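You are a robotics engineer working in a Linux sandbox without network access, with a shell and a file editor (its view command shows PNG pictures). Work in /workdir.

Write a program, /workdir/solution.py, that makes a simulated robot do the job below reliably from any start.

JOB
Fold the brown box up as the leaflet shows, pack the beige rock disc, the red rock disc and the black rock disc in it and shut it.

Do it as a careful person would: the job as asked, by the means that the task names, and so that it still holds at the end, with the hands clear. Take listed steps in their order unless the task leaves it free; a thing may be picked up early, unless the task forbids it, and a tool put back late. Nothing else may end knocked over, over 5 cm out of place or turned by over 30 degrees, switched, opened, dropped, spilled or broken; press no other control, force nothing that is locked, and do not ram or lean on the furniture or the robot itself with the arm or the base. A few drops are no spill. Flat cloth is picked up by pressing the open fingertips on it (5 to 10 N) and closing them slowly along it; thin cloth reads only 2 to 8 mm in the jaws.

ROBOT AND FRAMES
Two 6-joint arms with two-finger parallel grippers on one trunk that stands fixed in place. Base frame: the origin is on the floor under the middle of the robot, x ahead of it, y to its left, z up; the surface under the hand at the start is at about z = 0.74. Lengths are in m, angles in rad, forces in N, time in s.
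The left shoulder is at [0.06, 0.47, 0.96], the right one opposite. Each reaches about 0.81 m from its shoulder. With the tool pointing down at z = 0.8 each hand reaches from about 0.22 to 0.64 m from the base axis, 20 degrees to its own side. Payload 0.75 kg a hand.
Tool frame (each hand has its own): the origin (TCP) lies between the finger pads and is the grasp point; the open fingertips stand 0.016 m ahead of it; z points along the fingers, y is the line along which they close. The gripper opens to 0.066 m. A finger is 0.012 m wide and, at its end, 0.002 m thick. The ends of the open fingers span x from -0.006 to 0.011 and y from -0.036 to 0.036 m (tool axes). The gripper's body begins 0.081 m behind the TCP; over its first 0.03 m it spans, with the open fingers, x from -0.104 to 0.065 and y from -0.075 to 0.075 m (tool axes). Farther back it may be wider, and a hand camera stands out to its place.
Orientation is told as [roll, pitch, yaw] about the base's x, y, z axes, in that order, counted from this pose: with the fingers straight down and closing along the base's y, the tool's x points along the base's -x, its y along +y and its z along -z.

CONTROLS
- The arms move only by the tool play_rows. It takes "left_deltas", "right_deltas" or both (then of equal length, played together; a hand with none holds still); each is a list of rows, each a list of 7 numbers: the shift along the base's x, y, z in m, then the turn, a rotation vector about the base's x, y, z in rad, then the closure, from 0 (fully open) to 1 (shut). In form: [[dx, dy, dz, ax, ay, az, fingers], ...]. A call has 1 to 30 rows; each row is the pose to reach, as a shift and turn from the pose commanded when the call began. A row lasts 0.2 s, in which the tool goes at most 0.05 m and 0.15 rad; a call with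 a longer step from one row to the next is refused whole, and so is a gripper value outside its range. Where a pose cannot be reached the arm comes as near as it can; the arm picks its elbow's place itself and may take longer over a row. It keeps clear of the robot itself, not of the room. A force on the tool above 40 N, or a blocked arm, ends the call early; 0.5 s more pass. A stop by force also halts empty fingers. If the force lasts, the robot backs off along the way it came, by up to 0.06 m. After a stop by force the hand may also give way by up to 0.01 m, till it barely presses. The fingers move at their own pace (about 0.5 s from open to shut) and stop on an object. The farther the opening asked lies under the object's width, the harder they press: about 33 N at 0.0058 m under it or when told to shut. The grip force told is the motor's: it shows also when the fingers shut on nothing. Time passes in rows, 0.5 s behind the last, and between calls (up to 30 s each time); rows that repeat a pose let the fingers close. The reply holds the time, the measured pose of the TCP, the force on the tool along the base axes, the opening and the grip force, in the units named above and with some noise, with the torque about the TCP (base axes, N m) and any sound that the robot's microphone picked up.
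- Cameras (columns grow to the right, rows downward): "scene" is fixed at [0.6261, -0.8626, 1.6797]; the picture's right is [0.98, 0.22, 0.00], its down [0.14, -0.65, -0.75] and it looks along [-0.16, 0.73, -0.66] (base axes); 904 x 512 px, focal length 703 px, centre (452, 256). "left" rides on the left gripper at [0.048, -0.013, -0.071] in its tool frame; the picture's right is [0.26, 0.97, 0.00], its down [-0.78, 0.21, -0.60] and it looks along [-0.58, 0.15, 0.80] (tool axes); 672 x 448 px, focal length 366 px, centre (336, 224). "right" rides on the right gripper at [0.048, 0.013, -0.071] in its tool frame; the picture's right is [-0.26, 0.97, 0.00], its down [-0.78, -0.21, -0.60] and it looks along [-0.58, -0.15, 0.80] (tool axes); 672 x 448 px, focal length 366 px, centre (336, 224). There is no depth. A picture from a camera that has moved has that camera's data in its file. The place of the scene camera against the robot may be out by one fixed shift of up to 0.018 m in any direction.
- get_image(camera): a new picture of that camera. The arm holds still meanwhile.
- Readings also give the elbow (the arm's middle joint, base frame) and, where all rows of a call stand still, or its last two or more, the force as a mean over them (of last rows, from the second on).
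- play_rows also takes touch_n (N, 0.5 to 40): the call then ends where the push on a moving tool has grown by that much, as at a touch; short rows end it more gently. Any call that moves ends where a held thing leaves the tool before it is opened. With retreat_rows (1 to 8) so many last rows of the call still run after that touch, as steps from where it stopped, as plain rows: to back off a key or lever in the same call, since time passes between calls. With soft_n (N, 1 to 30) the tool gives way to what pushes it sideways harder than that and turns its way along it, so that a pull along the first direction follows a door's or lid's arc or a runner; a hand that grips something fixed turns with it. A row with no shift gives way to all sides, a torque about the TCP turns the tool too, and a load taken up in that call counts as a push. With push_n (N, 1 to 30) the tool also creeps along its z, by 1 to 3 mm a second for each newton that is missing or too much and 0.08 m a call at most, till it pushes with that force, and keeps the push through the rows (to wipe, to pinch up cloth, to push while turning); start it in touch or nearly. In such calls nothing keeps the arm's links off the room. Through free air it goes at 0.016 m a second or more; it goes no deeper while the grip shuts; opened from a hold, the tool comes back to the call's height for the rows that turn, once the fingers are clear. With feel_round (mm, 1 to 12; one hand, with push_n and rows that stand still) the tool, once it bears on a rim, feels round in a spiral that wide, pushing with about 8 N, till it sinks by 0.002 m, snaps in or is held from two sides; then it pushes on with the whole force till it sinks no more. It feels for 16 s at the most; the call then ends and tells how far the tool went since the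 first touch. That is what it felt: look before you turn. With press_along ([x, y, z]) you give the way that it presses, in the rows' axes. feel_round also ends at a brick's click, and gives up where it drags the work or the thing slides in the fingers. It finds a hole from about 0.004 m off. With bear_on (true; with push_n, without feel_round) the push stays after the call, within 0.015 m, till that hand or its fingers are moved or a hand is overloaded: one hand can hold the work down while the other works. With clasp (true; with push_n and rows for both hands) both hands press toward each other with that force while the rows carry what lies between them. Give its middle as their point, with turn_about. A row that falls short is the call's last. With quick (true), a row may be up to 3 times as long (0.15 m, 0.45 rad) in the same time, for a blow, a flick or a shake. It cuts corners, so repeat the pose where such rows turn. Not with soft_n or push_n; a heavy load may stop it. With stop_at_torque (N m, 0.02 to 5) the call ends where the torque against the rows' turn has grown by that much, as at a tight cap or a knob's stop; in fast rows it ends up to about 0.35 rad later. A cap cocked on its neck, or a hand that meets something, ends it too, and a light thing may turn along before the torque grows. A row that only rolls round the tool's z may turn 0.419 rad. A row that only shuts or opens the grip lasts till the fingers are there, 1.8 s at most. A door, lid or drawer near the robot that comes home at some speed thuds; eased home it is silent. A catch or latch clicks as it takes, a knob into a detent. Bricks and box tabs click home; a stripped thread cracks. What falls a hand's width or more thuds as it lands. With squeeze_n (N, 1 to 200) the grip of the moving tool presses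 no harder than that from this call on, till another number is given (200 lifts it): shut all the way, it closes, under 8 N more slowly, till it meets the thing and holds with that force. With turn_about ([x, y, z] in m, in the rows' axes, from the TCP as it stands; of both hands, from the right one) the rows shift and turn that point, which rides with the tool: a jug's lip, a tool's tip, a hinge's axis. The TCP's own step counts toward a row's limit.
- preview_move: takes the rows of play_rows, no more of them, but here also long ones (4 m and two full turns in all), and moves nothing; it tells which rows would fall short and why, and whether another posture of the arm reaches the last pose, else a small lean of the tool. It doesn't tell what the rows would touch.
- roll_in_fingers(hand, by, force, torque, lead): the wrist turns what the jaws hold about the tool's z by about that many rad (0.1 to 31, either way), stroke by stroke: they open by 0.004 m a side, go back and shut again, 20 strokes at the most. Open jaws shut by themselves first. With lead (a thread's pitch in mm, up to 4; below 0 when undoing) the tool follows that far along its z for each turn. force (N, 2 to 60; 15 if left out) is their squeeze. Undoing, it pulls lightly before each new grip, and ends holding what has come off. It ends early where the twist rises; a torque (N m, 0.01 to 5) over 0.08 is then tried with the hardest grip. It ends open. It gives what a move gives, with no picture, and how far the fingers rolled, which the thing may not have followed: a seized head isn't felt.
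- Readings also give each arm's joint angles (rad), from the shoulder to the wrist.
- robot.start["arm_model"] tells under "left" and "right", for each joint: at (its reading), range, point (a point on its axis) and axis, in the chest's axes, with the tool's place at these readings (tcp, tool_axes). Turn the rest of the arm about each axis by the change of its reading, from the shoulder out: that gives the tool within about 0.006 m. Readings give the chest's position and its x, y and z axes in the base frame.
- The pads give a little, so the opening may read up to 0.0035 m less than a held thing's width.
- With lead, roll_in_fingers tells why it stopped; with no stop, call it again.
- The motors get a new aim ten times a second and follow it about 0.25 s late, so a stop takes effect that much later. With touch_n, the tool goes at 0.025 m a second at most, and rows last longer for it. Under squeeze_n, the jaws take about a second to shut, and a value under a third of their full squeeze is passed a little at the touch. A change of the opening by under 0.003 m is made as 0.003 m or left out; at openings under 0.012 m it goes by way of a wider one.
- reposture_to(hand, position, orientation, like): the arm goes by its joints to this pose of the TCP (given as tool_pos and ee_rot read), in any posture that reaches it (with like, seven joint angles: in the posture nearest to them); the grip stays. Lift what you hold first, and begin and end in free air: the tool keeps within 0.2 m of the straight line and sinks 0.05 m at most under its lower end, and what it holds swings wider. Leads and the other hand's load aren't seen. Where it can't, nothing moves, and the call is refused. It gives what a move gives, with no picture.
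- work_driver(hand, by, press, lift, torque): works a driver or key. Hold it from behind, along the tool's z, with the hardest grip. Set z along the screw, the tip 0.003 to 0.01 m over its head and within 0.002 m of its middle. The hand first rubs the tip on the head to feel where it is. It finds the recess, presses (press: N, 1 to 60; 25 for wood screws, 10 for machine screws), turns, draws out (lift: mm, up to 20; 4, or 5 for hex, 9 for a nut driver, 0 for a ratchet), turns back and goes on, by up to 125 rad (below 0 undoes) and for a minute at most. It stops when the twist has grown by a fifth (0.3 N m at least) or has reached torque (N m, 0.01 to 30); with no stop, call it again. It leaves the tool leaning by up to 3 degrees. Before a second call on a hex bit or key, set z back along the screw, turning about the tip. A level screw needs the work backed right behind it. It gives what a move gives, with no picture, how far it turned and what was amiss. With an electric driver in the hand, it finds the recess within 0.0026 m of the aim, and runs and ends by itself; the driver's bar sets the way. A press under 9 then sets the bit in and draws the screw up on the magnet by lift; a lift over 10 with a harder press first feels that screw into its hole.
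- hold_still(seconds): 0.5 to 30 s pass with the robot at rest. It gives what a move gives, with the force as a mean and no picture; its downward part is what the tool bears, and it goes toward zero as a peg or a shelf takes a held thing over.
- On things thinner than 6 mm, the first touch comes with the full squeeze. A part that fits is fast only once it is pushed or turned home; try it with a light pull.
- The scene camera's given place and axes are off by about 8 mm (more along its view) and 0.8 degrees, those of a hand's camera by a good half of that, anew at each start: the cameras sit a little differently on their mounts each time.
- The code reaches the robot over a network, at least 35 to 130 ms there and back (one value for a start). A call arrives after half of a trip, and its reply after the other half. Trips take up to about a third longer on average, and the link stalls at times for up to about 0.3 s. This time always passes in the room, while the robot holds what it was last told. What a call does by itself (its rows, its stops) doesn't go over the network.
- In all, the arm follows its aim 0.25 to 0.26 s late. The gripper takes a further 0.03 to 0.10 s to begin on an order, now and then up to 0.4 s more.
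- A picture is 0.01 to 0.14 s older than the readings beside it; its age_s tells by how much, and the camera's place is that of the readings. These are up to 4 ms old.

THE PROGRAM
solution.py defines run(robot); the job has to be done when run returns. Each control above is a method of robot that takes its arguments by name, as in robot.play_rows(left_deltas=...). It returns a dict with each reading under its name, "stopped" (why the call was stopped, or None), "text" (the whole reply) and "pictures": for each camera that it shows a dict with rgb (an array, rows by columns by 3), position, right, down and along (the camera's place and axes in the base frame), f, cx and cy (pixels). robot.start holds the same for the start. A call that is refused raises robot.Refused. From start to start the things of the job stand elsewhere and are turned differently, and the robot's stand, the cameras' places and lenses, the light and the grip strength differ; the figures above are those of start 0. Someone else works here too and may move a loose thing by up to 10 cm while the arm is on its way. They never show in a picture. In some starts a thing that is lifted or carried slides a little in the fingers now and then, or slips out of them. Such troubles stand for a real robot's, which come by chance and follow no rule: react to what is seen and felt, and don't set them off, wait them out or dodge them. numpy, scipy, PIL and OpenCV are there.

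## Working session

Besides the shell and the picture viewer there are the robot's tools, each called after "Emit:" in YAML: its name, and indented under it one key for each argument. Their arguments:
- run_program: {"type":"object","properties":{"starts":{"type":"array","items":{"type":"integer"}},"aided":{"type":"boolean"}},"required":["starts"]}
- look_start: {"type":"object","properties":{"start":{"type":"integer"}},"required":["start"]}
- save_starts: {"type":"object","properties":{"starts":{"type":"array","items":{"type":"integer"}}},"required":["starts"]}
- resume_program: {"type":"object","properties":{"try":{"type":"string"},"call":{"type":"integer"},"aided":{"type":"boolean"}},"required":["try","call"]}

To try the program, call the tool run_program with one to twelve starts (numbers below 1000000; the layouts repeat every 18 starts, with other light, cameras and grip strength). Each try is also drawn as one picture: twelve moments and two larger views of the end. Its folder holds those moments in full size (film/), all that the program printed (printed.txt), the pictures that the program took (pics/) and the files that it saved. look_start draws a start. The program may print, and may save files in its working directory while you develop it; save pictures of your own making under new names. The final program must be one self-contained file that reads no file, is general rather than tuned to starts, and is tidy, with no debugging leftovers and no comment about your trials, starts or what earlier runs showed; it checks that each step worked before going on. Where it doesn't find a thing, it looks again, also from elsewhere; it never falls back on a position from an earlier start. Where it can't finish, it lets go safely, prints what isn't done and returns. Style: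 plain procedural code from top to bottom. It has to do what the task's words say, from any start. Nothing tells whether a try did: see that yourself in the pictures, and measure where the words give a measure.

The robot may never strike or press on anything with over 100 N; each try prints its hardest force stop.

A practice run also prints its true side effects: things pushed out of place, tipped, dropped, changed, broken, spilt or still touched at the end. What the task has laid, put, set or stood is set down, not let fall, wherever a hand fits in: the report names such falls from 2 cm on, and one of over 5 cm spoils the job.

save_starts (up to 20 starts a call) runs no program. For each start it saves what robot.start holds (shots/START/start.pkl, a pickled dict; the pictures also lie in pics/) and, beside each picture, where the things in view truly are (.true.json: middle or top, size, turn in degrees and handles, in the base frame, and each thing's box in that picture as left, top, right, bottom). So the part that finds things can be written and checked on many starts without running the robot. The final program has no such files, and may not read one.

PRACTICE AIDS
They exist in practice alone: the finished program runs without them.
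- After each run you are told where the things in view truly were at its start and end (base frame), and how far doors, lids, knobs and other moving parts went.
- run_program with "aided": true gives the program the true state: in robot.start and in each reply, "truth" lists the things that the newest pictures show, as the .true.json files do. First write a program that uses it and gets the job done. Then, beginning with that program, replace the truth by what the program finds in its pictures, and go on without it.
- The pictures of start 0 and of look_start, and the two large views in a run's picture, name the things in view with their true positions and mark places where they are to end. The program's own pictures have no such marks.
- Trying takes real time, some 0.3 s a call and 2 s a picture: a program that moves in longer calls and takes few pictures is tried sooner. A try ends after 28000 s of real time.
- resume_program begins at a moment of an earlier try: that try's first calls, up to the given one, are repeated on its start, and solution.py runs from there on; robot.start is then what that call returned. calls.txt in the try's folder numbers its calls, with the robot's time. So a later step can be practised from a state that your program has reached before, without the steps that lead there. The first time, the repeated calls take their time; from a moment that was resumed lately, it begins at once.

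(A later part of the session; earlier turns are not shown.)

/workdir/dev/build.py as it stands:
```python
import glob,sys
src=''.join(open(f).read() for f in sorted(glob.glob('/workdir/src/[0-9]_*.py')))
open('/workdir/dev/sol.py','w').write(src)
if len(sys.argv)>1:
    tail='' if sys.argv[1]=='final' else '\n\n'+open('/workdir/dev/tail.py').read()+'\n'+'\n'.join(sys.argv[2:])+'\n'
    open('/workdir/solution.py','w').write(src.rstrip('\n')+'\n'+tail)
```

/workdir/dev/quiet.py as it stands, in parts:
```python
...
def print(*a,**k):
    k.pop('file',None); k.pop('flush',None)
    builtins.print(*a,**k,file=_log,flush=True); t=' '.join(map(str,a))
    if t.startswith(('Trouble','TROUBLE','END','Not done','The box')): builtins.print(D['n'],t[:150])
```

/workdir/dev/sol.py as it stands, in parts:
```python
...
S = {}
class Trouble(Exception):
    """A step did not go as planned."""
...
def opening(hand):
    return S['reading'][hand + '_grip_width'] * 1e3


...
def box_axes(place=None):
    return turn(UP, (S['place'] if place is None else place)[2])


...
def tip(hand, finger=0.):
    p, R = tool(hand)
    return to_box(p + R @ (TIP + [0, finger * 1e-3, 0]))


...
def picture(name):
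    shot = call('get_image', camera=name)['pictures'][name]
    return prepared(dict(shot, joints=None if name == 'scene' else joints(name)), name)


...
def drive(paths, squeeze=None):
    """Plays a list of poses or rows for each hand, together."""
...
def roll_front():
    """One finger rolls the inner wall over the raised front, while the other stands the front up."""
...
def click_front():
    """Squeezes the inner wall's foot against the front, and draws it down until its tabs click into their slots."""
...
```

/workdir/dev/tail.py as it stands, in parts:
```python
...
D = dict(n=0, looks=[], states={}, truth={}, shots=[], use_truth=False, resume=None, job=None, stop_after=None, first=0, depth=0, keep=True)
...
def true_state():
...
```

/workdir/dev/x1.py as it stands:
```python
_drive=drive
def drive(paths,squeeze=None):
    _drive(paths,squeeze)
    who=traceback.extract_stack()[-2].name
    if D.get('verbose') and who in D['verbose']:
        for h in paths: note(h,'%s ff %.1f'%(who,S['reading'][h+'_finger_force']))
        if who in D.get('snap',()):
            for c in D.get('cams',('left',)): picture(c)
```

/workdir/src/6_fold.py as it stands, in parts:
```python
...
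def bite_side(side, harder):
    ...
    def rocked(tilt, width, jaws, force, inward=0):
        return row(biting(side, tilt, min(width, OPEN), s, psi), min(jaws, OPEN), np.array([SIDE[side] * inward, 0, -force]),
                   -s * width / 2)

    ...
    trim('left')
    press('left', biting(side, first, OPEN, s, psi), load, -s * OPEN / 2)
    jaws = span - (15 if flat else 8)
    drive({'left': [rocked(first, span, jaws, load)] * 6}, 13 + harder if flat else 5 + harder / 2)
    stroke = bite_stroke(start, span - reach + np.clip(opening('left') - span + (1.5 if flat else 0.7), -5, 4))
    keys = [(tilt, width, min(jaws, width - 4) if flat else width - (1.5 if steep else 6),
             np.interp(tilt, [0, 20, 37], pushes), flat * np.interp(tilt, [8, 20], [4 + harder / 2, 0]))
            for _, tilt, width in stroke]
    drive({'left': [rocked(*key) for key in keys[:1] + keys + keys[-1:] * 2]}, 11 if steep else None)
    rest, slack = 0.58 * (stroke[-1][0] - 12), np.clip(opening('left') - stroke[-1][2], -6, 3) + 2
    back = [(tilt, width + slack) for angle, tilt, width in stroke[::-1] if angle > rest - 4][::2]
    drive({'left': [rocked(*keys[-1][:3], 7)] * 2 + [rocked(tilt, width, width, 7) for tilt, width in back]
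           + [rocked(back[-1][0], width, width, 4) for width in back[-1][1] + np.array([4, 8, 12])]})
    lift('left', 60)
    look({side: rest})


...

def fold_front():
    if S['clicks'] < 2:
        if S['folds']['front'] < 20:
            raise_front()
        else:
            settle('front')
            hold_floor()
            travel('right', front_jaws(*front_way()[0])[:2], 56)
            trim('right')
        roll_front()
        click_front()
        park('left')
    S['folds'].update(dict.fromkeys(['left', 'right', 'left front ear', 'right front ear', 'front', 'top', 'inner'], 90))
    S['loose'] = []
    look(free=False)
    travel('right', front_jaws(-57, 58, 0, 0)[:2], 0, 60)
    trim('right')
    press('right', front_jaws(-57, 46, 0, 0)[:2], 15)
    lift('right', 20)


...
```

Emit:
resume_program:
  try: "131_start316"
  call: 63

```text
start 316: the program ran to its end; ended at 107 s after 6 calls; force stops 1, the hardest at 51 N; side effects: disc box is still touched; disc box front is still touched; disc box right front ear is still touched; disc box left side is still touched; picture: runs/134_start316/film.png
truly, at the start (base frame, m): brown box middle [0.32, 0.101, 0.741], turned -53.0 degrees; rock disc middle [0.485, -0.111, 0.753], turned -156.0 degrees; brown box inside top [0.321, 0.102, 0.743], turned -53.0 degrees; rock disc middle [0.535, -0.174, 0.753], turned -141.0 degrees; rock disc middle [0.585, -0.236, 0.753], turned -126.0 degrees; brown box back wall middle [0.386, 0.151, 0.741], turned to -0.0 degrees (shut 90.0, open 0.0); brown box right side middle [0.391, 0.007, 0.741], turned to 0.0 degrees (shut 90.0, open 0.0); brown box front wall middle [0.253, 0.051, 0.741], turned to -0.0 degrees (shut 90.0, open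 0.0); brown box right back ear middle [0.456, 0.057, 0.741], turned to 0.0 degrees (shut 90.0, open 0.0); brown box wall top middle [0.233, 0.037, 0.741], turned to -0.0 degrees (shut 90.0, open 0.0); brown box right front ear middle [0.322, -0.044, 0.741], turned to -0.0 degrees (shut 90.0, open 0.0); brown box inner wall middle [0.214, 0.022, 0.741], turned to 0.0 degrees (shut 90.0, open 0.0); brown box left side middle [0.249, 0.196, 0.741], turned to 0.0 degrees (shut 90.0, open 0.0); brown box lid middle [0.448, 0.198, 0.741], turned to -0.0 degrees (shut 90.0, open 0.0); brown box left back ear middle [0.315, 0.245, 0.741], turned to 0.0 degrees (shut 90.0, open 0.0); brown box left front ear middle [0.18, 0.145, 0.741], turned to -0.0 degrees (shut 90.0, open 0.0)
truly, at the end (base frame, m): brown box middle [0.345, 0.098, 0.741], turned -54.0 degrees; rock disc middle [0.485, -0.111, 0.753], turned -156.0 degrees; brown box inside top [0.347, 0.099, 0.743], turned -54.0 degrees; rock disc middle [0.535, -0.174, 0.753], turned -141.0 degrees; rock disc middle [0.585, -0.236, 0.753], turned -126.0 degrees; brown box left side middle [0.275, 0.194, 0.742], turned to 0.4 degrees (shut 90.0, open 0.0); brown box right front ear middle [0.347, -0.047, 0.741], turned to 0.0 degrees (shut 90.0, open 0.0); brown box left back ear middle [0.342, 0.242, 0.742], turned to 0.0 degrees (shut 90.0, open 0.0); brown box right side middle [0.415, 0.003, 0.741], turned to -0.0 degrees (shut 90.0, open 0.0); brown box front wall middle [0.278, 0.049, 0.741], turned to -0.0 degrees (shut 90.0, open 0.0); brown box wall top middle [0.258, 0.034, 0.742], turned to 0.2 degrees (shut 90.0, open 0.0); brown box inner wall middle [0.239, 0.02, 0.742], turned to 0.0 degrees (shut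 90.0, open 0.0); brown box back wall middle [0.412, 0.148, 0.741], turned to 0.0 degrees (shut 90.0, open 0.0); brown box left lid wing middle [0.414, 0.282, 0.742], turned to 0.0 degrees (shut 90.0, open 0.0); brown box right back ear middle [0.482, 0.052, 0.742], turned to 0.1 degrees (shut 90.0, open 0.0); brown box lid middle [0.475, 0.194, 0.741], turned to -0.0 degrees (shut 90.0, open 0.0)
truly, parts that move: brown box back wall turns from 90 (shut) to 0 (open) degrees: -0 at the start, -0 to -0 on the way, 0 at the end; brown box right side turns from 90 (shut) to 0 (open) degrees: 0 at the start, 0 to 0 on the way, -0 at the end; brown box front wall turns from 90 (shut) to 0 (open) degrees: -0 at the start, -0 to -0 on the way, -0 at the end; brown box right back ear turns from 90 (shut) to 0 (open) degrees: 0 at the start, 0 to 0.1 on the way, 0.1 at the end; brown box wall top turns from 90 (shut) to 0 (open) degrees: -0 at the start, -0 to 0.2 on the way, 0.2 at the end; brown box right front ear turns from 90 (shut) to 0 (open) degrees: -0 at the start, -0 to -0 on the way, 0 at the end; brown box inner wall turns from 90 (shut) to 0 (open) degrees: 0 at the start, 0 to 0 on the way, 0 at the end; brown box left side turns from 90 (shut) to 0 (open) degrees: 0 at the start, 0 to 0.4 on the way, 0.4 at the end
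=2 ff 0.1 left [-144.8   -0.7    5.6] [-78.9  -1.2   9. ] w 66.0 F [ 2.7 -0.6 -3.8] err [-0.1 -0.9 -0.6]
      . 67 n=6 ff 0.2 left [-144.7    0.8    0.5] [-80.2   0.5   3.8] w 64.6 F [ 4.9 -0.1 21.5] err [-0.7  0.7  1.3]
     cmd 67 [ 907.  469. 2117.  -26.  540. 1549.] [-0.9  1.  -1.   0.7  1.  -0.9] [  0.   0. -15.]
     cmd 67 [ 907.  469. 2117.  -26.  540. 1549.] [-0.9  1.  -1.   0.7  1.  -0.9] [  0.   0. -15.]
     cmd 67 [ 907.  469. 2117.  -26.  540. 1549.] [-0.9  1.  -1.   0.7  1.  -0.9] [  0.   0. -15.]
     cmd 67 [ 907.  469. 2117.  -26.  540. 1549.] [-0.9  1.  -1.   0.7  1.  -0.9] [  0.   0. -15.]
     cmd 67 [ 907.  469. 2117.  -26.  540. 1549.] [-0.9  1.  -1.   0.7  1.  -0.9] [  0.   0. -15.]
     cmd 67 [ 907.  469. 2117.  -26.  540. 1549.] [-0.9  1.  -1.   0.7  1.  -0.9] [  0.   0. -15.]
      . 68 n=6 ff 10.9 left [-139.3    1.2    0.6] [-83.8   0.8   3.2] w 55.6 F [-8.4 -0.6 26.2] err [-2.2  1.1  0.9]
     cmd 68 [ 909.  473. 2103.  -25.  526. 1550.] [-0.7  1.  -1.   0.8 -1.  -0.7] [  4.   0. -18.]
     cmd 68 [ 909.  473. 2103.  -25.  526. 1550.] [-0.7  1.  -1.   0.8 -1.  -0.7] [  4.   0. -18.]
     cmd 68 [ 909.  481. 2080.  -29.  570. 1554.] [-0.5  1.  -1.   0.3  1.   0. ] [  4.   0. -18.]
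     cmd 68 [ 910.  490. 2055.  -32.  617. 1557.] [-0.3  1.  -1.  -0.3  1.   0.7] [  4.   0. -18.]
     cmd 68 [ 911.  505. 2019.  -35.  675. 1560.] [-0.1  1.  -1.  -0.9  1.   1. ] [  4.   0. -18.]
     cmd 68 [ 913.  523. 1976.  -37.  742. 1562.] [ 0.1  1.  -1.  -1.   1.   1. ] [  4.   0. -18.]
     cmd 68 [ 914.  544. 1931.  -38.  809. 1564.] [ 0.4  1.  -1.  -1.   1.   1. ] [  4.   0. -18.]
     cmd 68 [ 915.  567. 1888.  -39.  878. 1566.] [ 0.6  1.  -1.  -1.   1.   1. ] [  3.1   0.  -18. ]
[[  4.5  -6.6   0.7  -1.   -0.8   0.   20. ]
 [  4.5  -6.6   0.7  -1.   -0.8   0.   20. ]
 [  4.6  -6.4   1.5   0.4   0.1   0.1  20. ]
 [  5.   -6.4   2.6   1.8   1.1   0.1  20. ]
 [  6.1  -7.4   3.8   3.6   2.2   0.1  20. ]
 [  7.3  -8.7   5.1   5.6   3.5   0.2  20. ]
 [  8.5 -10.1   6.2   7.6   4.8   0.2  20. ]
 [  8.9 -10.3   6.9   9.9   6.4   0.3  20. ]]
      >> 69 play_rows stopped in row 1 (left hand): the force on the tool passed its limit at 51 N (the readings are from after the stop); the commanded pose is now the measured one []
      . 69 k=0 ff 0.3 left [-140.2    1.2    0.7] [-82.2   0.8   3.3] w 58.0 F [-0.4 -0.3  2.6] err [-21.    1.1 -14.4]
         q [0.909, 0.442, 2.112, -0.024, 0.543, 1.546] [-0.01, 0.02, 0.0]
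TROUBLE x
END calls 69 t 106.8
```

```bash
cd /workdir; cat > dev/x4a.py <<'E'
D['resume']=('131_start308',276)
D['verbose']=('front_stroke',); D['snap']=('front_stroke',); D['cams']=('left','right')
_fs=front_stroke
def front_stroke(keys,squeeze=None):
    D['truth']={}; _fs(keys,squeeze); f=true_state()[1]; print('        ',keys[-1],{k:f.get(k) for k in ('front','top','inner')})
def job():
    roll_front(); click_front()
D['job']=job
E
python3 dev/build.py dev "$(cat dev/x1.py dev/x4a.py)"
```

```text
(no output)
```

Emit:
resume_program:
  try: "131_start308"
  call: 276
  aided: true

```text
start 308: the program ran to its end; ended at 632 s after 43 calls; force stops 0; side effects: disc box is still touched; picture: runs/135_start308/film.png
truly, at the start (base frame, m): brown box middle [0.321, 0.18, 0.741], turned -48.0 degrees; rock disc middle [0.471, -0.029, 0.753], turned -138.0 degrees; brown box inside top [0.323, 0.181, 0.743], turned -48.0 degrees; rock disc middle [0.539, -0.072, 0.753], turned -123.0 degrees; rock disc middle [0.606, -0.115, 0.753], turned -108.0 degrees; brown box right front ear middle [0.337, 0.035, 0.741], turned to -0.0 degrees (shut 90.0, open 0.0); brown box right side middle [0.401, 0.092, 0.741], turned to 0.0 degrees (shut 90.0, open 0.0); brown box front wall middle [0.26, 0.124, 0.741], turned to -0.0 degrees (shut 90.0, open 0.0); disc tray middle [0.539, -0.072, 0.744], turned -123.0 degrees; brown box wall top middle [0.241, 0.107, 0.741], turned to -0.0 degrees (shut 90.0, open 0.0); brown box back wall middle [0.383, 0.236, 0.741], turned to -0.0 degrees (shut 90.0, open 0.0); brown box inner wall middle [0.223, 0.091, 0.741], turned to 0.0 degrees (shut 90.0, open 0.0); brown box right back ear middle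 [0.462, 0.147, 0.741], turned to 0.0 degrees (shut 90.0, open 0.0); brown box left side middle [0.242, 0.268, 0.741], turned to 0.0 degrees (shut 90.0, open 0.0); brown box left front ear middle [0.179, 0.21, 0.741], turned to -0.0 degrees (shut 90.0, open 0.0); brown box left back ear middle [0.304, 0.323, 0.741], turned to 0.0 degrees (shut 90.0, open 0.0)
truly, at the end (base frame, m): brown box middle [0.328, 0.061, 0.741], turned -25.0 degrees; rock disc middle [0.481, -0.04, 0.753], turned -138.0 degrees; brown box inside top [0.328, 0.062, 0.743], turned -25.0 degrees; rock disc middle [0.548, -0.084, 0.753], turned -123.0 degrees; rock disc middle [0.615, -0.127, 0.753], turned -108.0 degrees; brown box wall top middle [0.303, 0.008, 0.785], turned to 80.5 degrees (shut 90.0, open 0.0); brown box back wall middle [0.363, 0.136, 0.741], turned to 0.0 degrees (shut 90.0, open 0.0); brown box inner wall middle [0.305, 0.011, 0.765], turned to 98.4 degrees (shut 90.0, open 0.0); brown box front wall middle [0.302, 0.005, 0.763], turned to 89.4 degrees (shut 90.0, open 0.0); brown box left back ear middle [0.287, 0.144, 0.762], turned to 90.3 degrees (shut 90.0, open 0.0); brown box right back ear middle [0.418, 0.085, 0.762], turned to 85.2 degrees (shut 90.0, open 0.0); brown box left side middle [0.24, 0.101, 0.763], turned to 91.3 degrees (shut 90.0, open 0.0); brown box right side middle [0.415, 0.02, 0.763], turned to 91.6 degrees (shut 90.0, open 0.0); brown box lid middle [0.395, 0.207, 0.742], turned to 0.2 degrees (shut 90.0, open 0.0); brown box left lid wing middle [0.299, 0.255, 0.742], turned to 0.5 degrees (shut 90.0, open 0.0); brown box right lid wing middle [0.494, 0.164, 0.742], turned to 0.0 degrees (shut 90.0, open 0.0)
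truly, parts that move: brown box right front ear turns from 90 (shut) to 0 (open) degrees: -0 at the start, -53.1 to 148.6 on the way, 89.6 at the end; brown box right side turns from 90 (shut) to 0 (open) degrees: 0 at the start, 0 to 155.5 on the way, 91.6 at the end; brown box front wall turns from 90 (shut) to 0 (open) degrees: -0 at the start, -2.7 to 91 on the way, 89.4 at the end; brown box wall top turns from 90 (shut) to 0 (open) degrees: -0 at the start, -0.2 to 98.5 on the way, 80.5 at the end; brown box back wall turns from 90 (shut) to 0 (open) degrees: -0 at the start, -0.4 to 1.3 on the way, 0 at the end; brown box inner wall turns from 90 (shut) to 0 (open) degrees: 0 at the start, 0 to 109.4 on the way, 98.4 at the end; brown box right back ear turns from 90 (shut) to 0 (open) degrees: 0 at the start, -53.5 to 157.2 on the way, 85.2 at the end; brown box left side turns from 90 (shut) to 0 (open) degrees: 0 at the start, 0 to 153.7 on the way, 91.3 at the end
276 t=570 roll_front()
      . 279 front_stroke ff 4.3 right [ 23.5 -36.4  18.8] [ 23.2 -63.3  15.7] w 27.1 F [-1.1 -9.6  6.7] err [ 1.4 -0.   4.8]
         (-62.8, 11, 6.5, 26) {'front': 90.4, 'top': 98.5, 'inner': 48.0}
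      . 283 front_stroke ff 0.7 right [ 23.4 -29.   15. ] [ 23.4 -67.   13.4] w 38.0 F [-1.3 -6.6  4.2] err [ 1.4 -0.1  1.6]
         (-67, 12, 2, 38, 3) {'front': 89.5, 'top': 97.7, 'inner': 44.0}
      . 286 front_stroke ff 17.7 right [ 23.  -40.7   5.6] [ 23.1 -63.8   5.2] w 23.1 F [ 2.9 14.4 -1.1] err [1.  3.1 1.5]
         (-62.5, 4, 0, 14, 4) {'front': 88.5, 'top': 91.6, 'inner': 68.4}
288 t=597 click_front()
      . 289 front_stroke ff 21.5 right [ 23.1 -46.7   5.9] [ 23.2 -63.5   5.6] w 16.8 F [ 2.7 13.8 -2.9] err [1.1 2.7 1.8]
         (-58, 4, 0, 0, 2) {'front': 88.8, 'top': 74.7, 'inner': 95.3}
      . 293 front_stroke ff 11.9 right [ 23.1 -52.4   9.1] [ 23.1 -63.1   9. ] w 10.7 F [-0.5 -0.7 16.1] err [1.1 0.2 0.1]
         (-62, 9, 0, 8, 13) {'front': 89.7, 'top': 70.1, 'inner': 107.1}
      . 296 front_stroke ff 17.9 right [ 23.1 -53.4   4.9] [ 23.2 -63.3   4.8] w 9.9 F [ 2.  10.2 -2.2] err [ 1.2 -0.4  0.9]
         (-58, 4, 0, 0, 2) {'front': 89.8, 'top': 69.6, 'inner': 108.6}
      . 300 front_stroke ff 9.8 right [ 23.1 -53.1   6.2] [ 23.1 -63.    6.2] w 9.9 F [ 0.4  6.8 13.8] err [ 1.  -0.1 -2.7]
         (-62, 9, 0, 8, 15) {'front': 89.8, 'top': 69.6, 'inner': 108.8}
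      . 303 front_stroke ff 18.2 right [ 23.7 -55.    5.4] [ 23.7 -63.4   5.3] w 8.4 F [ 1.7  7.5 -0.9] err [ 1.7 -1.3  1.4]
         (-58, 4, 0, 0, 2) {'front': 89.9, 'top': 71.2, 'inner': 109.0}
      . 307 front_stroke ff 10.5 right [ 22.8 -53.5   4.7] [ 22.9 -63.6   4.7] w 10.1 F [-0.5  3.8 16.7] err [ 0.8 -0.6 -4.2]
         (-62, 9, 0, 8, 17) {'front': 89.8, 'top': 69.6, 'inner': 108.6}
      . 310 front_stroke ff 16.1 right [ 23.  -54.4   5.2] [ 23.1 -62.8   5.3] w 8.4 F [ 2.4  5.4 -0.1] err [ 0.9 -0.5  1.3]
         (-58, 4, 0, 0, 2) {'front': 90.0, 'top': 70.7, 'inner': 109.4}
      >> 314 play_rows None ['heard: click, click']
      . 314 front_stroke ff 11.3 right [ 21.4 -54.3   4.6] [ 21.5 -63.1   4.6] w 8.8 F [-0.5  3.1 18.2] err [-0.7 -0.6 -4.3]
         (-62, 9, 0, 8, 19) {'front': 89.6, 'top': 80.8, 'inner': 99.7}
      . 317 front_stroke ff 0.1 right [ 22.4 -17.2  62.5] [ 22.2 -76.8  61.6] w 59.6 F [ 2.4 11.2 -3.3] err [0.2 2.8 2.1]
         (-80, 60, 0, 60) {'front': 89.4, 'top': 80.5, 'inner': 98.4}
END calls 319 t 632.2
```

```bash
cd /workdir; for f in runs/12[79]*/log.txt runs/131*/log.txt; do echo -n "$f: "; grep -E "click_front|heard|did not click" $f | awk '{printf "%s ", ($1==">>")?"c"$2:($1=="Trouble"?"X":$1)}'; echo; done; cat last.sh
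```

```text
runs/127_start202/log.txt: 283 c289 
runs/127_start204/log.txt: 273 c279 
runs/127_start210/log.txt: 301 c304 
runs/127_start214/log.txt: 269 c281 
runs/127_start215/log.txt: 275 c284 
runs/129_start200/log.txt: 294 c297 
runs/129_start201/log.txt: 258 c261 
runs/129_start203/log.txt: 309 c315 
runs/129_start205/log.txt: 255 c258 
runs/129_start206/log.txt: 281 c284 
runs/129_start207/log.txt: 283 c286 
runs/129_start208/log.txt: 287 c290 
runs/129_start209/log.txt: 279 c282 
runs/131_start302/log.txt: 269 c272 
runs/131_start308/log.txt: 282 X 310 X 340 X 368 X 400 c406 
runs/131_start316/log.txt: 326 c332 
#!/bin/sh
d=$(ls -d /workdir/runs/* | tail -1); cat $d/printed.txt $d/log.txt 2>/dev/null
```

```bash
cd /workdir; cat > dev/x6.py <<'E'
_fs=front_stroke
def front_stroke(keys,squeeze=None):
    _fs(keys,squeeze); D['truth']={}; picture('left'); f=true_state()[1]; w=opening('right')
    print('   ',keys[-1],'w %.1f ff %.1f'%(w,S['reading']['right_finger_force']),tip('right',-w/2)[1:],(np.array(S['reading']['right_ft_force'])@box_axes())[1:],[f.get(k) for k in ('front','top','inner')])
def click_front():
    for force, width in ((14, 6), (17, 5), (20, 4), (22, 4), (15, 8)):
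        front_stroke([(-62.5, 4, 0, 14, 4), (-58, 4, 0, 0, 2)], 200)
        front_stroke([(-58, 4, 0, 0, 2), (-61, 5, 0, 0, -6), (-61, 5, 0, 0, -6), (-59, 4, 0, 0, 2)])
        if not 6 < opening('right') < 13:
            break
        front_stroke([(-62.5, 4, 0, 8), (-64.5, 5, 0, 15), (-64.5, 18, 0, 15, -3), (-61, 14, 0, width), (-61, 9, 0, width, force)], force)
        if S['clicks'] >= 2:
            break
D['job']=click_front
E
python3 dev/build.py dev "$(cat dev/x6.py)" "D['resume']=('131_start308',282)"
```

```text
(no output)
```

Emit:
resume_program:
  try: "131_start308"
  call: 282
  aided: true

```text
start 308: the program ran to its end; ended at 619 s after 18 calls; force stops 0; side effects: disc box is still touched; disc box front is still touched; disc box inner is still touched; picture: runs/136_start308/film.png
truly, at the start (base frame, m): brown box middle [0.321, 0.18, 0.741], turned -48.0 degrees; rock disc middle [0.471, -0.029, 0.753], turned -138.0 degrees; brown box inside top [0.323, 0.181, 0.743], turned -48.0 degrees; rock disc middle [0.539, -0.072, 0.753], turned -123.0 degrees; rock disc middle [0.606, -0.115, 0.753], turned -108.0 degrees; brown box right front ear middle [0.337, 0.035, 0.741], turned to -0.0 degrees (shut 90.0, open 0.0); brown box right side middle [0.401, 0.092, 0.741], turned to 0.0 degrees (shut 90.0, open 0.0); brown box front wall middle [0.26, 0.124, 0.741], turned to -0.0 degrees (shut 90.0, open 0.0); disc tray middle [0.539, -0.072, 0.744], turned -123.0 degrees; brown box wall top middle [0.241, 0.107, 0.741], turned to -0.0 degrees (shut 90.0, open 0.0); brown box back wall middle [0.383, 0.236, 0.741], turned to -0.0 degrees (shut 90.0, open 0.0); brown box inner wall middle [0.223, 0.091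, 0.741], turned to 0.0 degrees (shut 90.0, open 0.0); brown box right back ear middle [0.462, 0.147, 0.741], turned to 0.0 degrees (shut 90.0, open 0.0); brown box left side middle [0.242, 0.268, 0.741], turned to 0.0 degrees (shut 90.0, open 0.0); brown box left front ear middle [0.179, 0.21, 0.741], turned to -0.0 degrees (shut 90.0, open 0.0); brown box left back ear middle [0.304, 0.323, 0.741], turned to 0.0 degrees (shut 90.0, open 0.0)
truly, at the end (base frame, m): brown box middle [0.328, 0.061, 0.741], turned -25.0 degrees; rock disc middle [0.481, -0.04, 0.753], turned -138.0 degrees; brown box inside top [0.328, 0.062, 0.743], turned -25.0 degrees; rock disc middle [0.548, -0.084, 0.753], turned -123.0 degrees; rock disc middle [0.615, -0.127, 0.753], turned -108.0 degrees; brown box front wall middle [0.302, 0.005, 0.763], turned to 89.6 degrees (shut 90.0, open 0.0); brown box inner wall middle [0.304, 0.011, 0.764], turned to 99.2 degrees (shut 90.0, open 0.0); brown box wall top middle [0.303, 0.008, 0.785], turned to 81.3 degrees (shut 90.0, open 0.0); brown box back wall middle [0.362, 0.136, 0.741], turned to 0.0 degrees (shut 90.0, open 0.0); brown box left back ear middle [0.287, 0.144, 0.762], turned to 90.2 degrees (shut 90.0, open 0.0); brown box right side middle [0.415, 0.021, 0.763], turned to 91.6 degrees (shut 90.0, open 0.0); brown box right back ear middle [0.418, 0.086, 0.762], turned to 85.2 degrees (shut 90.0, open 0.0); brown box left side middle [0.24, 0.101, 0.763], turned to 91.3 degrees (shut 90.0, open 0.0); brown box lid middle [0.395, 0.207, 0.742], turned to 0.1 degrees (shut 90.0, open 0.0); brown box left lid wing middle [0.299, 0.255, 0.742], turned to 0.5 degrees (shut 90.0, open 0.0); brown box right lid wing middle [0.494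, 0.164, 0.742], turned to 0.0 degrees (shut 90.0, open 0.0)
truly, parts that move: brown box right front ear turns from 90 (shut) to 0 (open) degrees: -0 at the start, -0 to 102 on the way, 89.6 at the end; brown box right side turns from 90 (shut) to 0 (open) degrees: 0 at the start, 0 to 91.8 on the way, 91.6 at the end; brown box front wall turns from 90 (shut) to 0 (open) degrees: -0 at the start, -0 to 91.1 on the way, 89.6 at the end; brown box wall top turns from 90 (shut) to 0 (open) degrees: -0 at the start, -0 to 98.3 on the way, 81.3 at the end; brown box back wall turns from 90 (shut) to 0 (open) degrees: -0 at the start, -0 to -0 on the way, 0 at the end; brown box inner wall turns from 90 (shut) to 0 (open) degrees: 0 at the start, 0 to 108.9 on the way, 99.2 at the end; brown box right back ear turns from 90 (shut) to 0 (open) degrees: 0 at the start, 0 to 85.2 on the way, 85.2 at the end; brown box left side turns from 90 (shut) to 0 (open) degrees: 0 at the start, 0 to 92.1 on the way, 91.3 at the end
    (-58, 4, 0, 0, 2) w 18.9 ff 17.9 [-63.3   5.3] [11.6 -3.7] [88.4, 81.7, 83.9]
    (-59, 4, 0, 0, 2) w 8.4 ff 20.6 [-64.2   5.3] [-14.5   7.7] [89.9, 71.9, 108.3]
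    (-61, 9, 0, 6, 14) w 10.1 ff 14.1 [-63.8  11.5] [-3.7 19.6] [89.8, 69.7, 108.4]
    (-58, 4, 0, 0, 2) w 8.4 ff 18.7 [-63.2   5.4] [ 6.4 -0.8] [89.9, 71.7, 108.5]
    (-59, 4, 0, 0, 2) w 8.4 ff 18.9 [-63.4   5.4] [-11.1   5. ] [89.9, 72.1, 108.1]
    (-61, 9, 0, 5, 17) w 10.1 ff 15.3 [-63.   11.1] [-0.2 20.6] [89.8, 69.7, 108.5]
    (-58, 4, 0, 0, 2) w 8.4 ff 20.6 [-63.    5.3] [ 7.  -0.4] [89.9, 71.3, 108.9]
    (-59, 4, 0, 0, 2) w 8.4 ff 20.1 [-62.5   5.8] [-8.6  5.1] [89.9, 71.3, 108.8]
      >> 299 play_rows None ['heard: click, click']
    (-61, 9, 0, 4, 20) w 8.8 ff 11.7 [-62.7   5.3] [ 8.9 19.7] [89.6, 81.3, 99.2]
END calls 300 t 618.7
```

```bash
cd /workdir; cat > dev/x6.py <<'E'
_fs=front_stroke
def front_stroke(keys,squeeze=None):
    _fs(keys,squeeze); D['truth']={}; picture('left'); f=true_state()[1]; w=opening('right')
    print('   ',keys[-1],'w %.1f ff %.1f'%(w,S['reading']['right_finger_force']),tip('right',-w/2)[1:],(np.array(S['reading']['right_ft_force'])@box_axes())[1:],[f.get(k) for k in ('front','top','inner')])
def click_front():
    for force in (13, 16, 19, 22):
        front_stroke([(-62.5, 4, 0, 14, 4), (-64.5, 5, 0, 18), (-64.5, 12, 0, 18, -3), (-60, 10, 0, 0, -4), (-61, 10, 0, 0, -6), (-61, 10, 0, 0, -6)], 200)
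        if not 6 < opening('right') < 13:
            break
        front_stroke([(-60, 10, 0, 0), (-60, 10, 0, 0), (-60, 6, 0, 0, force), (-60, 6, 0, 0, force)], force)
        if S['clicks'] >= 2:
            break
D['job']=click_front
E
python3 dev/build.py dev "$(cat dev/x6.py)" "D['resume']=('131_start308',282)"
```

```text
(no output)
```

Emit:
resume_program:
  try: "131_start308"
  call: 282
  aided: true

```text
start 308: the program ran to its end; ended at 607 s after 8 calls; force stops 0; side effects: disc box is still touched; disc box front is still touched; disc box inner is still touched; picture: runs/137_start308/film.png
truly, at the start (base frame, m): brown box middle [0.321, 0.18, 0.741], turned -48.0 degrees; rock disc middle [0.471, -0.029, 0.753], turned -138.0 degrees; brown box inside top [0.323, 0.181, 0.743], turned -48.0 degrees; rock disc middle [0.539, -0.072, 0.753], turned -123.0 degrees; rock disc middle [0.606, -0.115, 0.753], turned -108.0 degrees; brown box right front ear middle [0.337, 0.035, 0.741], turned to -0.0 degrees (shut 90.0, open 0.0); brown box right side middle [0.401, 0.092, 0.741], turned to 0.0 degrees (shut 90.0, open 0.0); brown box front wall middle [0.26, 0.124, 0.741], turned to -0.0 degrees (shut 90.0, open 0.0); disc tray middle [0.539, -0.072, 0.744], turned -123.0 degrees; brown box wall top middle [0.241, 0.107, 0.741], turned to -0.0 degrees (shut 90.0, open 0.0); brown box back wall middle [0.383, 0.236, 0.741], turned to -0.0 degrees (shut 90.0, open 0.0); brown box inner wall middle [0.223, 0.091, 0.741], turned to 0.0 degrees (shut 90.0, open 0.0); brown box right back ear middle [0.462, 0.147, 0.741], turned to 0.0 degrees (shut 90.0, open 0.0); brown box left side middle [0.242, 0.268, 0.741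], turned to 0.0 degrees (shut 90.0, open 0.0); brown box left front ear middle [0.179, 0.21, 0.741], turned to -0.0 degrees (shut 90.0, open 0.0); brown box left back ear middle [0.304, 0.323, 0.741], turned to 0.0 degrees (shut 90.0, open 0.0)
truly, at the end (base frame, m): brown box middle [0.326, 0.06, 0.741], turned -26.0 degrees; rock disc middle [0.481, -0.04, 0.753], turned -138.0 degrees; brown box inside top [0.327, 0.062, 0.743], turned -26.0 degrees; rock disc middle [0.548, -0.084, 0.753], turned -123.0 degrees; rock disc middle [0.615, -0.127, 0.753], turned -108.0 degrees; brown box front wall middle [0.3, 0.004, 0.763], turned to 89.6 degrees (shut 90.0, open 0.0); brown box inner wall middle [0.303, 0.01, 0.764], turned to 99.3 degrees (shut 90.0, open 0.0); brown box wall top middle [0.301, 0.007, 0.785], turned to 81.2 degrees (shut 90.0, open 0.0); brown box back wall middle [0.362, 0.135, 0.742], turned to 0.0 degrees (shut 90.0, open 0.0); brown box left back ear middle [0.287, 0.143, 0.762], turned to 90.3 degrees (shut 90.0, open 0.0); brown box right side middle [0.413, 0.019, 0.763], turned to 91.6 degrees (shut 90.0, open 0.0); brown box right back ear middle [0.417, 0.084, 0.762], turned to 85.2 degrees (shut 90.0, open 0.0); brown box left side middle [0.24, 0.102, 0.763], turned to 91.4 degrees (shut 90.0, open 0.0); brown box lid middle [0.396, 0.206, 0.742], turned to 0.0 degrees (shut 90.0, open 0.0); brown box left lid wing middle [0.3, 0.255, 0.742], turned to 0.5 degrees (shut 90.0, open 0.0); brown box right lid wing middle [0.494, 0.162, 0.742], turned to 0.0 degrees (shut 90.0, open 0.0)
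truly, parts that move: brown box right front ear turns from 90 (shut) to 0 (open) degrees: -0 at the start, -0 to -0 on the way, -0 at the end; brown box right side turns from 90 (shut) to 0 (open) degrees: 0 at the start, 0 to 91.6 on the way, 91.6 at the end; brown box front wall turns from 90 (shut) to 0 (open) degrees: -0 at the start, -0 to 89.9 on the way, 89.6 at the end; brown box wall top turns from 90 (shut) to 0 (open) degrees: -0 at the start, -0 to 89.1 on the way, 81.2 at the end; brown box back wall turns from 90 (shut) to 0 (open) degrees: -0 at the start, -0 to 0.8 on the way, 0 at the end; brown box inner wall turns from 90 (shut) to 0 (open) degrees: 0 at the start, 0 to 109.1 on the way, 99.3 at the end; brown box right back ear turns from 90 (shut) to 0 (open) degrees: 0 at the start, 0 to 85.2 on the way, 85.2 at the end; brown box left side turns from 90 (shut) to 0 (open) degrees: 0 at the start, 0 to 91.4 on the way, 91.4 at the end
    (-61, 10, 0, 0, -6) w 8.4 ff 18.2 [-64.9   8.2] [ 13.9 -12. ] [89.9, 71.0, 109.1]
    (-60, 6, 0, 0, 13) w 8.6 ff 13.2 [-65.2   5.4] [-0.1 17.7] [89.6, 78.9, 101.5]
      >> 287 play_rows None ['heard: click, click']
    (-61, 10, 0, 0, -6) w 8.4 ff 22.0 [-64.2   9.6] [14.4 -5.6] [89.6, 81.2, 99.4]
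    (-60, 6, 0, 0, 16) w 8.8 ff 12.0 [-64.2   5.1] [ 1.7 19. ] [89.6, 81.2, 99.3]
END calls 290 t 606.8
```

```bash
cd /workdir; cat > dev/x6.py <<'E'
_fs=front_stroke
def front_stroke(keys,squeeze=None):
    _fs(keys,squeeze); D['truth']={}; picture('left'); f=true_state()[1]; w=opening('right')
    print('   ',keys[-1],'w %.1f ff %.1f'%(w,S['reading']['right_finger_force']),tip('right',-w/2)[1:],(np.array(S['reading']['right_ft_force'])@box_axes())[1:],[f.get(k) for k in ('front','top','inner')])
def click_front():
    front_stroke([(-62.5, 4, 0, 14, 4), (-58, 4, 0, 0, 2), (-60.5, 5, 0, 0, -3), (-60.5, 5, 0, 0, -3)], 200)
    for force in (14, 16, 18, 20, 15):
        front_stroke([(-64.5, 5, 0, 17), (-64.5, 5, 0, 17), (-64.5, 14, 0, 17, -3), (-60, 12, 0, 0, -3)] + [(-60.5, 12, 0, 0, -3)] * 3, 200)
        if not 6 < opening('right') < 13:
            break
        front_stroke([(-60, 12, 0, 0), (-60, 12, 0, 0), (-60, 6, 0, 0, force), (-60, 6, 0, 0, force)], force)
        if S['clicks'] >= 2:
            break
D['job']=click_front
E
python3 dev/build.py dev "$(cat dev/x6.py)" "D['resume']=('127_start214',269)"
```

```text
(no output)
```

Emit:
resume_program:
  try: "127_start214"
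  call: 269
  aided: true

```text
start 214: the program ran to its end; ended at 576 s after 6 calls; force stops 0; side effects: disc box is still touched; disc box front is still touched; disc box inner is still touched; picture: runs/138_start214/film.png
truly, at the start (base frame, m): brown box middle [0.324, 0.105, 0.741], turned -54.0 degrees; rock disc middle [0.413, -0.121, 0.753], turned -152.0 degrees; brown box inside top [0.325, 0.106, 0.743], turned -54.0 degrees; rock disc middle [0.467, -0.179, 0.753], turned -137.0 degrees; rock disc middle [0.521, -0.238, 0.753], turned -122.0 degrees; brown box right side middle [0.393, 0.009, 0.741], turned to 0.0 degrees (shut 90.0, open 0.0); brown box front wall middle [0.257, 0.056, 0.741], turned to -0.0 degrees (shut 90.0, open 0.0); disc tray middle [0.467, -0.179, 0.744], turned -137.0 degrees; brown box back wall middle [0.391, 0.154, 0.741], turned to -0.0 degrees (shut 90.0, open 0.0); brown box wall top middle [0.236, 0.041, 0.741], turned to -0.0 degrees (shut 90.0, open 0.0); brown box right front ear middle [0.324, -0.041, 0.741], turned to -0.0 degrees (shut 90.0, open 0.0); brown box right back ear middle [0.46, 0.058, 0.741], turned to 0.0 degrees (shut 90.0, open 0.0); brown box inner wall middle [0.217, 0.027, 0.741], turned to 0.0 degrees (shut 90.0, open 0.0); brown box left side middle [0.255, 0.201, 0.741], turned to 0.0 degrees (shut 90.0, open 0.0); brown box lid middle [0.455, 0.199, 0.741], turned to -0.0 degrees (shut 90.0, open 0.0); brown box left front ear middle [0.186, 0.15, 0.741], turned to -0.0 degrees (shut 90.0, open 0.0)
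truly, at the end (base frame, m): brown box middle [0.319, 0.062, 0.741], turned -25.0 degrees; rock disc middle [0.413, -0.121, 0.753], turned -152.0 degrees; brown box inside top [0.319, 0.063, 0.743], turned -25.0 degrees; rock disc middle [0.467, -0.179, 0.753], turned -137.0 degrees; rock disc middle [0.521, -0.238, 0.753], turned -122.0 degrees; brown box front wall middle [0.292, 0.006, 0.763], turned to 89.6 degrees (shut 90.0, open 0.0); brown box inner wall middle [0.295, 0.012, 0.764], turned to 99.7 degrees (shut 90.0, open 0.0); brown box wall top middle [0.294, 0.009, 0.785], turned to 80.8 degrees (shut 90.0, open 0.0); brown box back wall middle [0.354, 0.137, 0.741], turned to 0.0 degrees (shut 90.0, open 0.0); brown box left back ear middle [0.279, 0.144, 0.762], turned to 91.0 degrees (shut 90.0, open 0.0); brown box right side middle [0.405, 0.021, 0.763], turned to 91.7 degrees (shut 90.0, open 0.0); brown box right back ear middle [0.409, 0.086, 0.762], turned to 84.2 degrees (shut 90.0, open 0.0); brown box left side middle [0.232, 0.103, 0.763], turned to 91.7 degrees (shut 90.0, open 0.0); brown box lid middle [0.388, 0.207, 0.742], turned to 0.3 degrees (shut 90.0, open 0.0); brown box left lid wing middle [0.291, 0.256, 0.742], turned to 0.1 degrees (shut 90.0, open 0.0); brown box right lid wing middle [0.486, 0.164, 0.742], turned to 0.0 degrees (shut 90.0, open 0.0)
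truly, parts that move: brown box right side turns from 90 (shut) to 0 (open) degrees: 0 at the start, 0 to 153.7 on the way, 91.7 at the end; brown box front wall turns from 90 (shut) to 0 (open) degrees: -0 at the start, -6.5 to 91 on the way, 89.6 at the end; brown box back wall turns from 90 (shut) to 0 (open) degrees: -0 at the start, -0.2 to 0.9 on the way, 0 at the end; brown box wall top turns from 90 (shut) to 0 (open) degrees: -0 at the start, -2.3 to 98.5 on the way, 80.8 at the end; brown box right front ear turns from 90 (shut) to 0 (open) degrees: -0 at the start, -47.2 to 145.3 on the way, 89.6 at the end; brown box right back ear turns from 90 (shut) to 0 (open) degrees: 0 at the start, -47.6 to 151.7 on the way, 84.2 at the end; brown box inner wall turns from 90 (shut) to 0 (open) degrees: 0 at the start, -1.6 to 109.7 on the way, 99.7 at the end; brown box left side turns from 90 (shut) to 0 (open) degrees: 0 at the start, 0 to 156.5 on the way, 91.7 at the end
    (-60.5, 5, 0, 0, -3) w 8.4 ff 24.5 [-61.8   5.2] [15.8 -8.3] [89.9, 71.7, 108.6]
    (-60.5, 12, 0, 0, -3) w 8.4 ff 21.7 [-62.2  13.7] [14.7 -1. ] [90.0, 70.4, 109.7]
      >> 274 play_rows None ['heard: click, click']
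    (-60, 6, 0, 0, 14) w 8.9 ff 13.7 [-62.5   4.9] [ 4.4 15.5] [89.6, 80.8, 99.7]
END calls 275 t 575.5
```

```bash
cd /workdir; python3 - <<'E'
import re
p='src/6_fold.py'; s=open(p).read()
a=s.index('def click_front():'); b=s.index('def fold_front():')
s=s[:a]+'''def click_front():
    """Squeezes the inner wall's foot against the front, and draws it down until its tabs click into their slots.

    The hand pulls outward and a little upward as it squeezes, so that the tabs slide over the base.
    """
    front_stroke([(-62.5, 4, 0, 14, 4), (-58, 4, 0, 0, 2)] + [(-60.5, 5, 0, 0, -3)] * 2, 200)
    for force in (14, 16, 18, 20, 15):
        front_stroke([(-64.5, 5, 0, 17)] * 2 + [(-64.5, 14, 0, 17, -3), (-60, 12, 0, 0, -3)] + [(-60.5, 12, 0, 0, -3)] * 3, 200)
        if S['clicks'] < 2 and 6 < opening('right') < 13:
            front_stroke([(-60, 12, 0, 0)] * 2 + [(-60, 6, 0, 0, force)] * 2, force)
        if S['clicks'] >= 2:
            break
    front_stroke([(-64, 9, 0, 14), (-80, 9, 0, 60), (-80, 9, 0, 60), (-80, 60, 0, 60)], 200)
    if S['clicks'] < 2:
        raise Trouble('the tabs did not click')


'''+s[b:]
s=s.replace('''    drive({'left': [rocked(*key) for key in keys[:1] + keys + keys[-1:] * 2]}, 11 if steep else None)
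''','''    onset = np.linspace((first, span, jaws, load, 0), keys[0], 4)[1:]
    drive({'left': [rocked(*key) for key in [*onset, *keys, keys[-1], keys[-1]]]}, 11 if steep else None)
''')
open(p,'w').write(s)
E
sed -i '/^def click_front/,/^D\[.job/d' dev/x6.py; python3 dev/build.py dev "$(cat dev/x6.py)" "D['job']=click_front; D['resume']=('131_start308',282)"
```

```text
(no output)
```

Emit:
resume_program:
  try: "131_start308"
  call: 282
  aided: true

```text
start 308: the program ran to its end; ended at 611 s after 8 calls; force stops 0; side effects: disc box is still touched; picture: runs/139_start308/film.png
truly, at the start (base frame, m): brown box middle [0.321, 0.18, 0.741], turned -48.0 degrees; rock disc middle [0.471, -0.029, 0.753], turned -138.0 degrees; brown box inside top [0.323, 0.181, 0.743], turned -48.0 degrees; rock disc middle [0.539, -0.072, 0.753], turned -123.0 degrees; rock disc middle [0.606, -0.115, 0.753], turned -108.0 degrees; brown box right front ear middle [0.337, 0.035, 0.741], turned to -0.0 degrees (shut 90.0, open 0.0); brown box right side middle [0.401, 0.092, 0.741], turned to 0.0 degrees (shut 90.0, open 0.0); brown box front wall middle [0.26, 0.124, 0.741], turned to -0.0 degrees (shut 90.0, open 0.0); disc tray middle [0.539, -0.072, 0.744], turned -123.0 degrees; brown box wall top middle [0.241, 0.107, 0.741], turned to -0.0 degrees (shut 90.0, open 0.0); brown box back wall middle [0.383, 0.236, 0.741], turned to -0.0 degrees (shut 90.0, open 0.0); brown box inner wall middle [0.223, 0.091, 0.741], turned to 0.0 degrees (shut 90.0, open 0.0); brown box right back ear middle [0.462, 0.147, 0.741], turned to 0.0 degrees (shut 90.0, open 0.0); brown box left side middle [0.242, 0.268, 0.741], turned to 0.0 degrees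 (shut 90.0, open 0.0); brown box left front ear middle [0.179, 0.21, 0.741], turned to -0.0 degrees (shut 90.0, open 0.0); brown box left back ear middle [0.304, 0.323, 0.741], turned to 0.0 degrees (shut 90.0, open 0.0)
truly, at the end (base frame, m): brown box middle [0.326, 0.06, 0.741], turned -25.0 degrees; rock disc middle [0.481, -0.04, 0.753], turned -138.0 degrees; brown box inside top [0.327, 0.062, 0.743], turned -25.0 degrees; rock disc middle [0.548, -0.084, 0.753], turned -123.0 degrees; rock disc middle [0.615, -0.127, 0.753], turned -108.0 degrees; brown box wall top middle [0.301, 0.007, 0.785], turned to 81.3 degrees (shut 90.0, open 0.0); brown box back wall middle [0.362, 0.135, 0.741], turned to 0.0 degrees (shut 90.0, open 0.0); brown box inner wall middle [0.303, 0.011, 0.764], turned to 97.6 degrees (shut 90.0, open 0.0); brown box front wall middle [0.3, 0.004, 0.763], turned to 89.4 degrees (shut 90.0, open 0.0); brown box left back ear middle [0.287, 0.143, 0.762], turned to 90.2 degrees (shut 90.0, open 0.0); brown box right back ear middle [0.417, 0.084, 0.762], turned to 85.2 degrees (shut 90.0, open 0.0); brown box left side middle [0.24, 0.101, 0.763], turned to 91.4 degrees (shut 90.0, open 0.0); brown box right side middle [0.413, 0.019, 0.763], turned to 91.6 degrees (shut 90.0, open 0.0); brown box lid middle [0.396, 0.206, 0.742], turned to 0.1 degrees (shut 90.0, open 0.0); brown box left lid wing middle [0.299, 0.255, 0.742], turned to 0.5 degrees (shut 90.0, open 0.0); brown box right lid wing middle [0.494, 0.162, 0.742], turned to 0.0 degrees (shut 90.0, open 0.0)
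truly, parts that move: brown box right front ear turns from 90 (shut) to 0 (open) degrees: -0 at the start, -0 to -0 on the way, -0 at the end; brown box right side turns from 90 (shut) to 0 (open) degrees: 0 at the start, 0 to 91.6 on the way, 91.6 at the end; brown box front wall turns from 90 (shut) to 0 (open) degrees: -0 at the start, -0 to 90 on the way, 89.4 at the end; brown box wall top turns from 90 (shut) to 0 (open) degrees: -0 at the start, -0 to 89.1 on the way, 81.3 at the end; brown box back wall turns from 90 (shut) to 0 (open) degrees: -0 at the start, -0 to -0 on the way, 0 at the end; brown box inner wall turns from 90 (shut) to 0 (open) degrees: 0 at the start, 0 to 109.5 on the way, 97.6 at the end; brown box right back ear turns from 90 (shut) to 0 (open) degrees: 0 at the start, 0 to 85.2 on the way, 85.2 at the end; brown box left side turns from 90 (shut) to 0 (open) degrees: 0 at the start, 0 to 91.4 on the way, 91.4 at the end
282 t=597 click_front()
    (-60.5, 5, 0, 0, -3) w 8.4 ff 21.4 [-65.    5.1] [ 6.7 -4.1] [89.9, 71.2, 108.9]
    (-60.5, 12, 0, 0, -3) w 8.4 ff 18.7 [-63.6   9.7] [14.9 -5.2] [90.0, 70.7, 109.5]
      >> 287 play_rows None ['heard: click, click']
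    (-60, 6, 0, 0, 14) w 8.6 ff 13.4 [-64.    6.8] [ 3.4 18. ] [89.6, 81.5, 99.0]
    (-80, 60, 0, 60) w 59.8 ff 0.1 [-80.7  59. ] [ 2.6 -3.7] [89.4, 81.3, 97.6]
END calls 290 t 610.5
```

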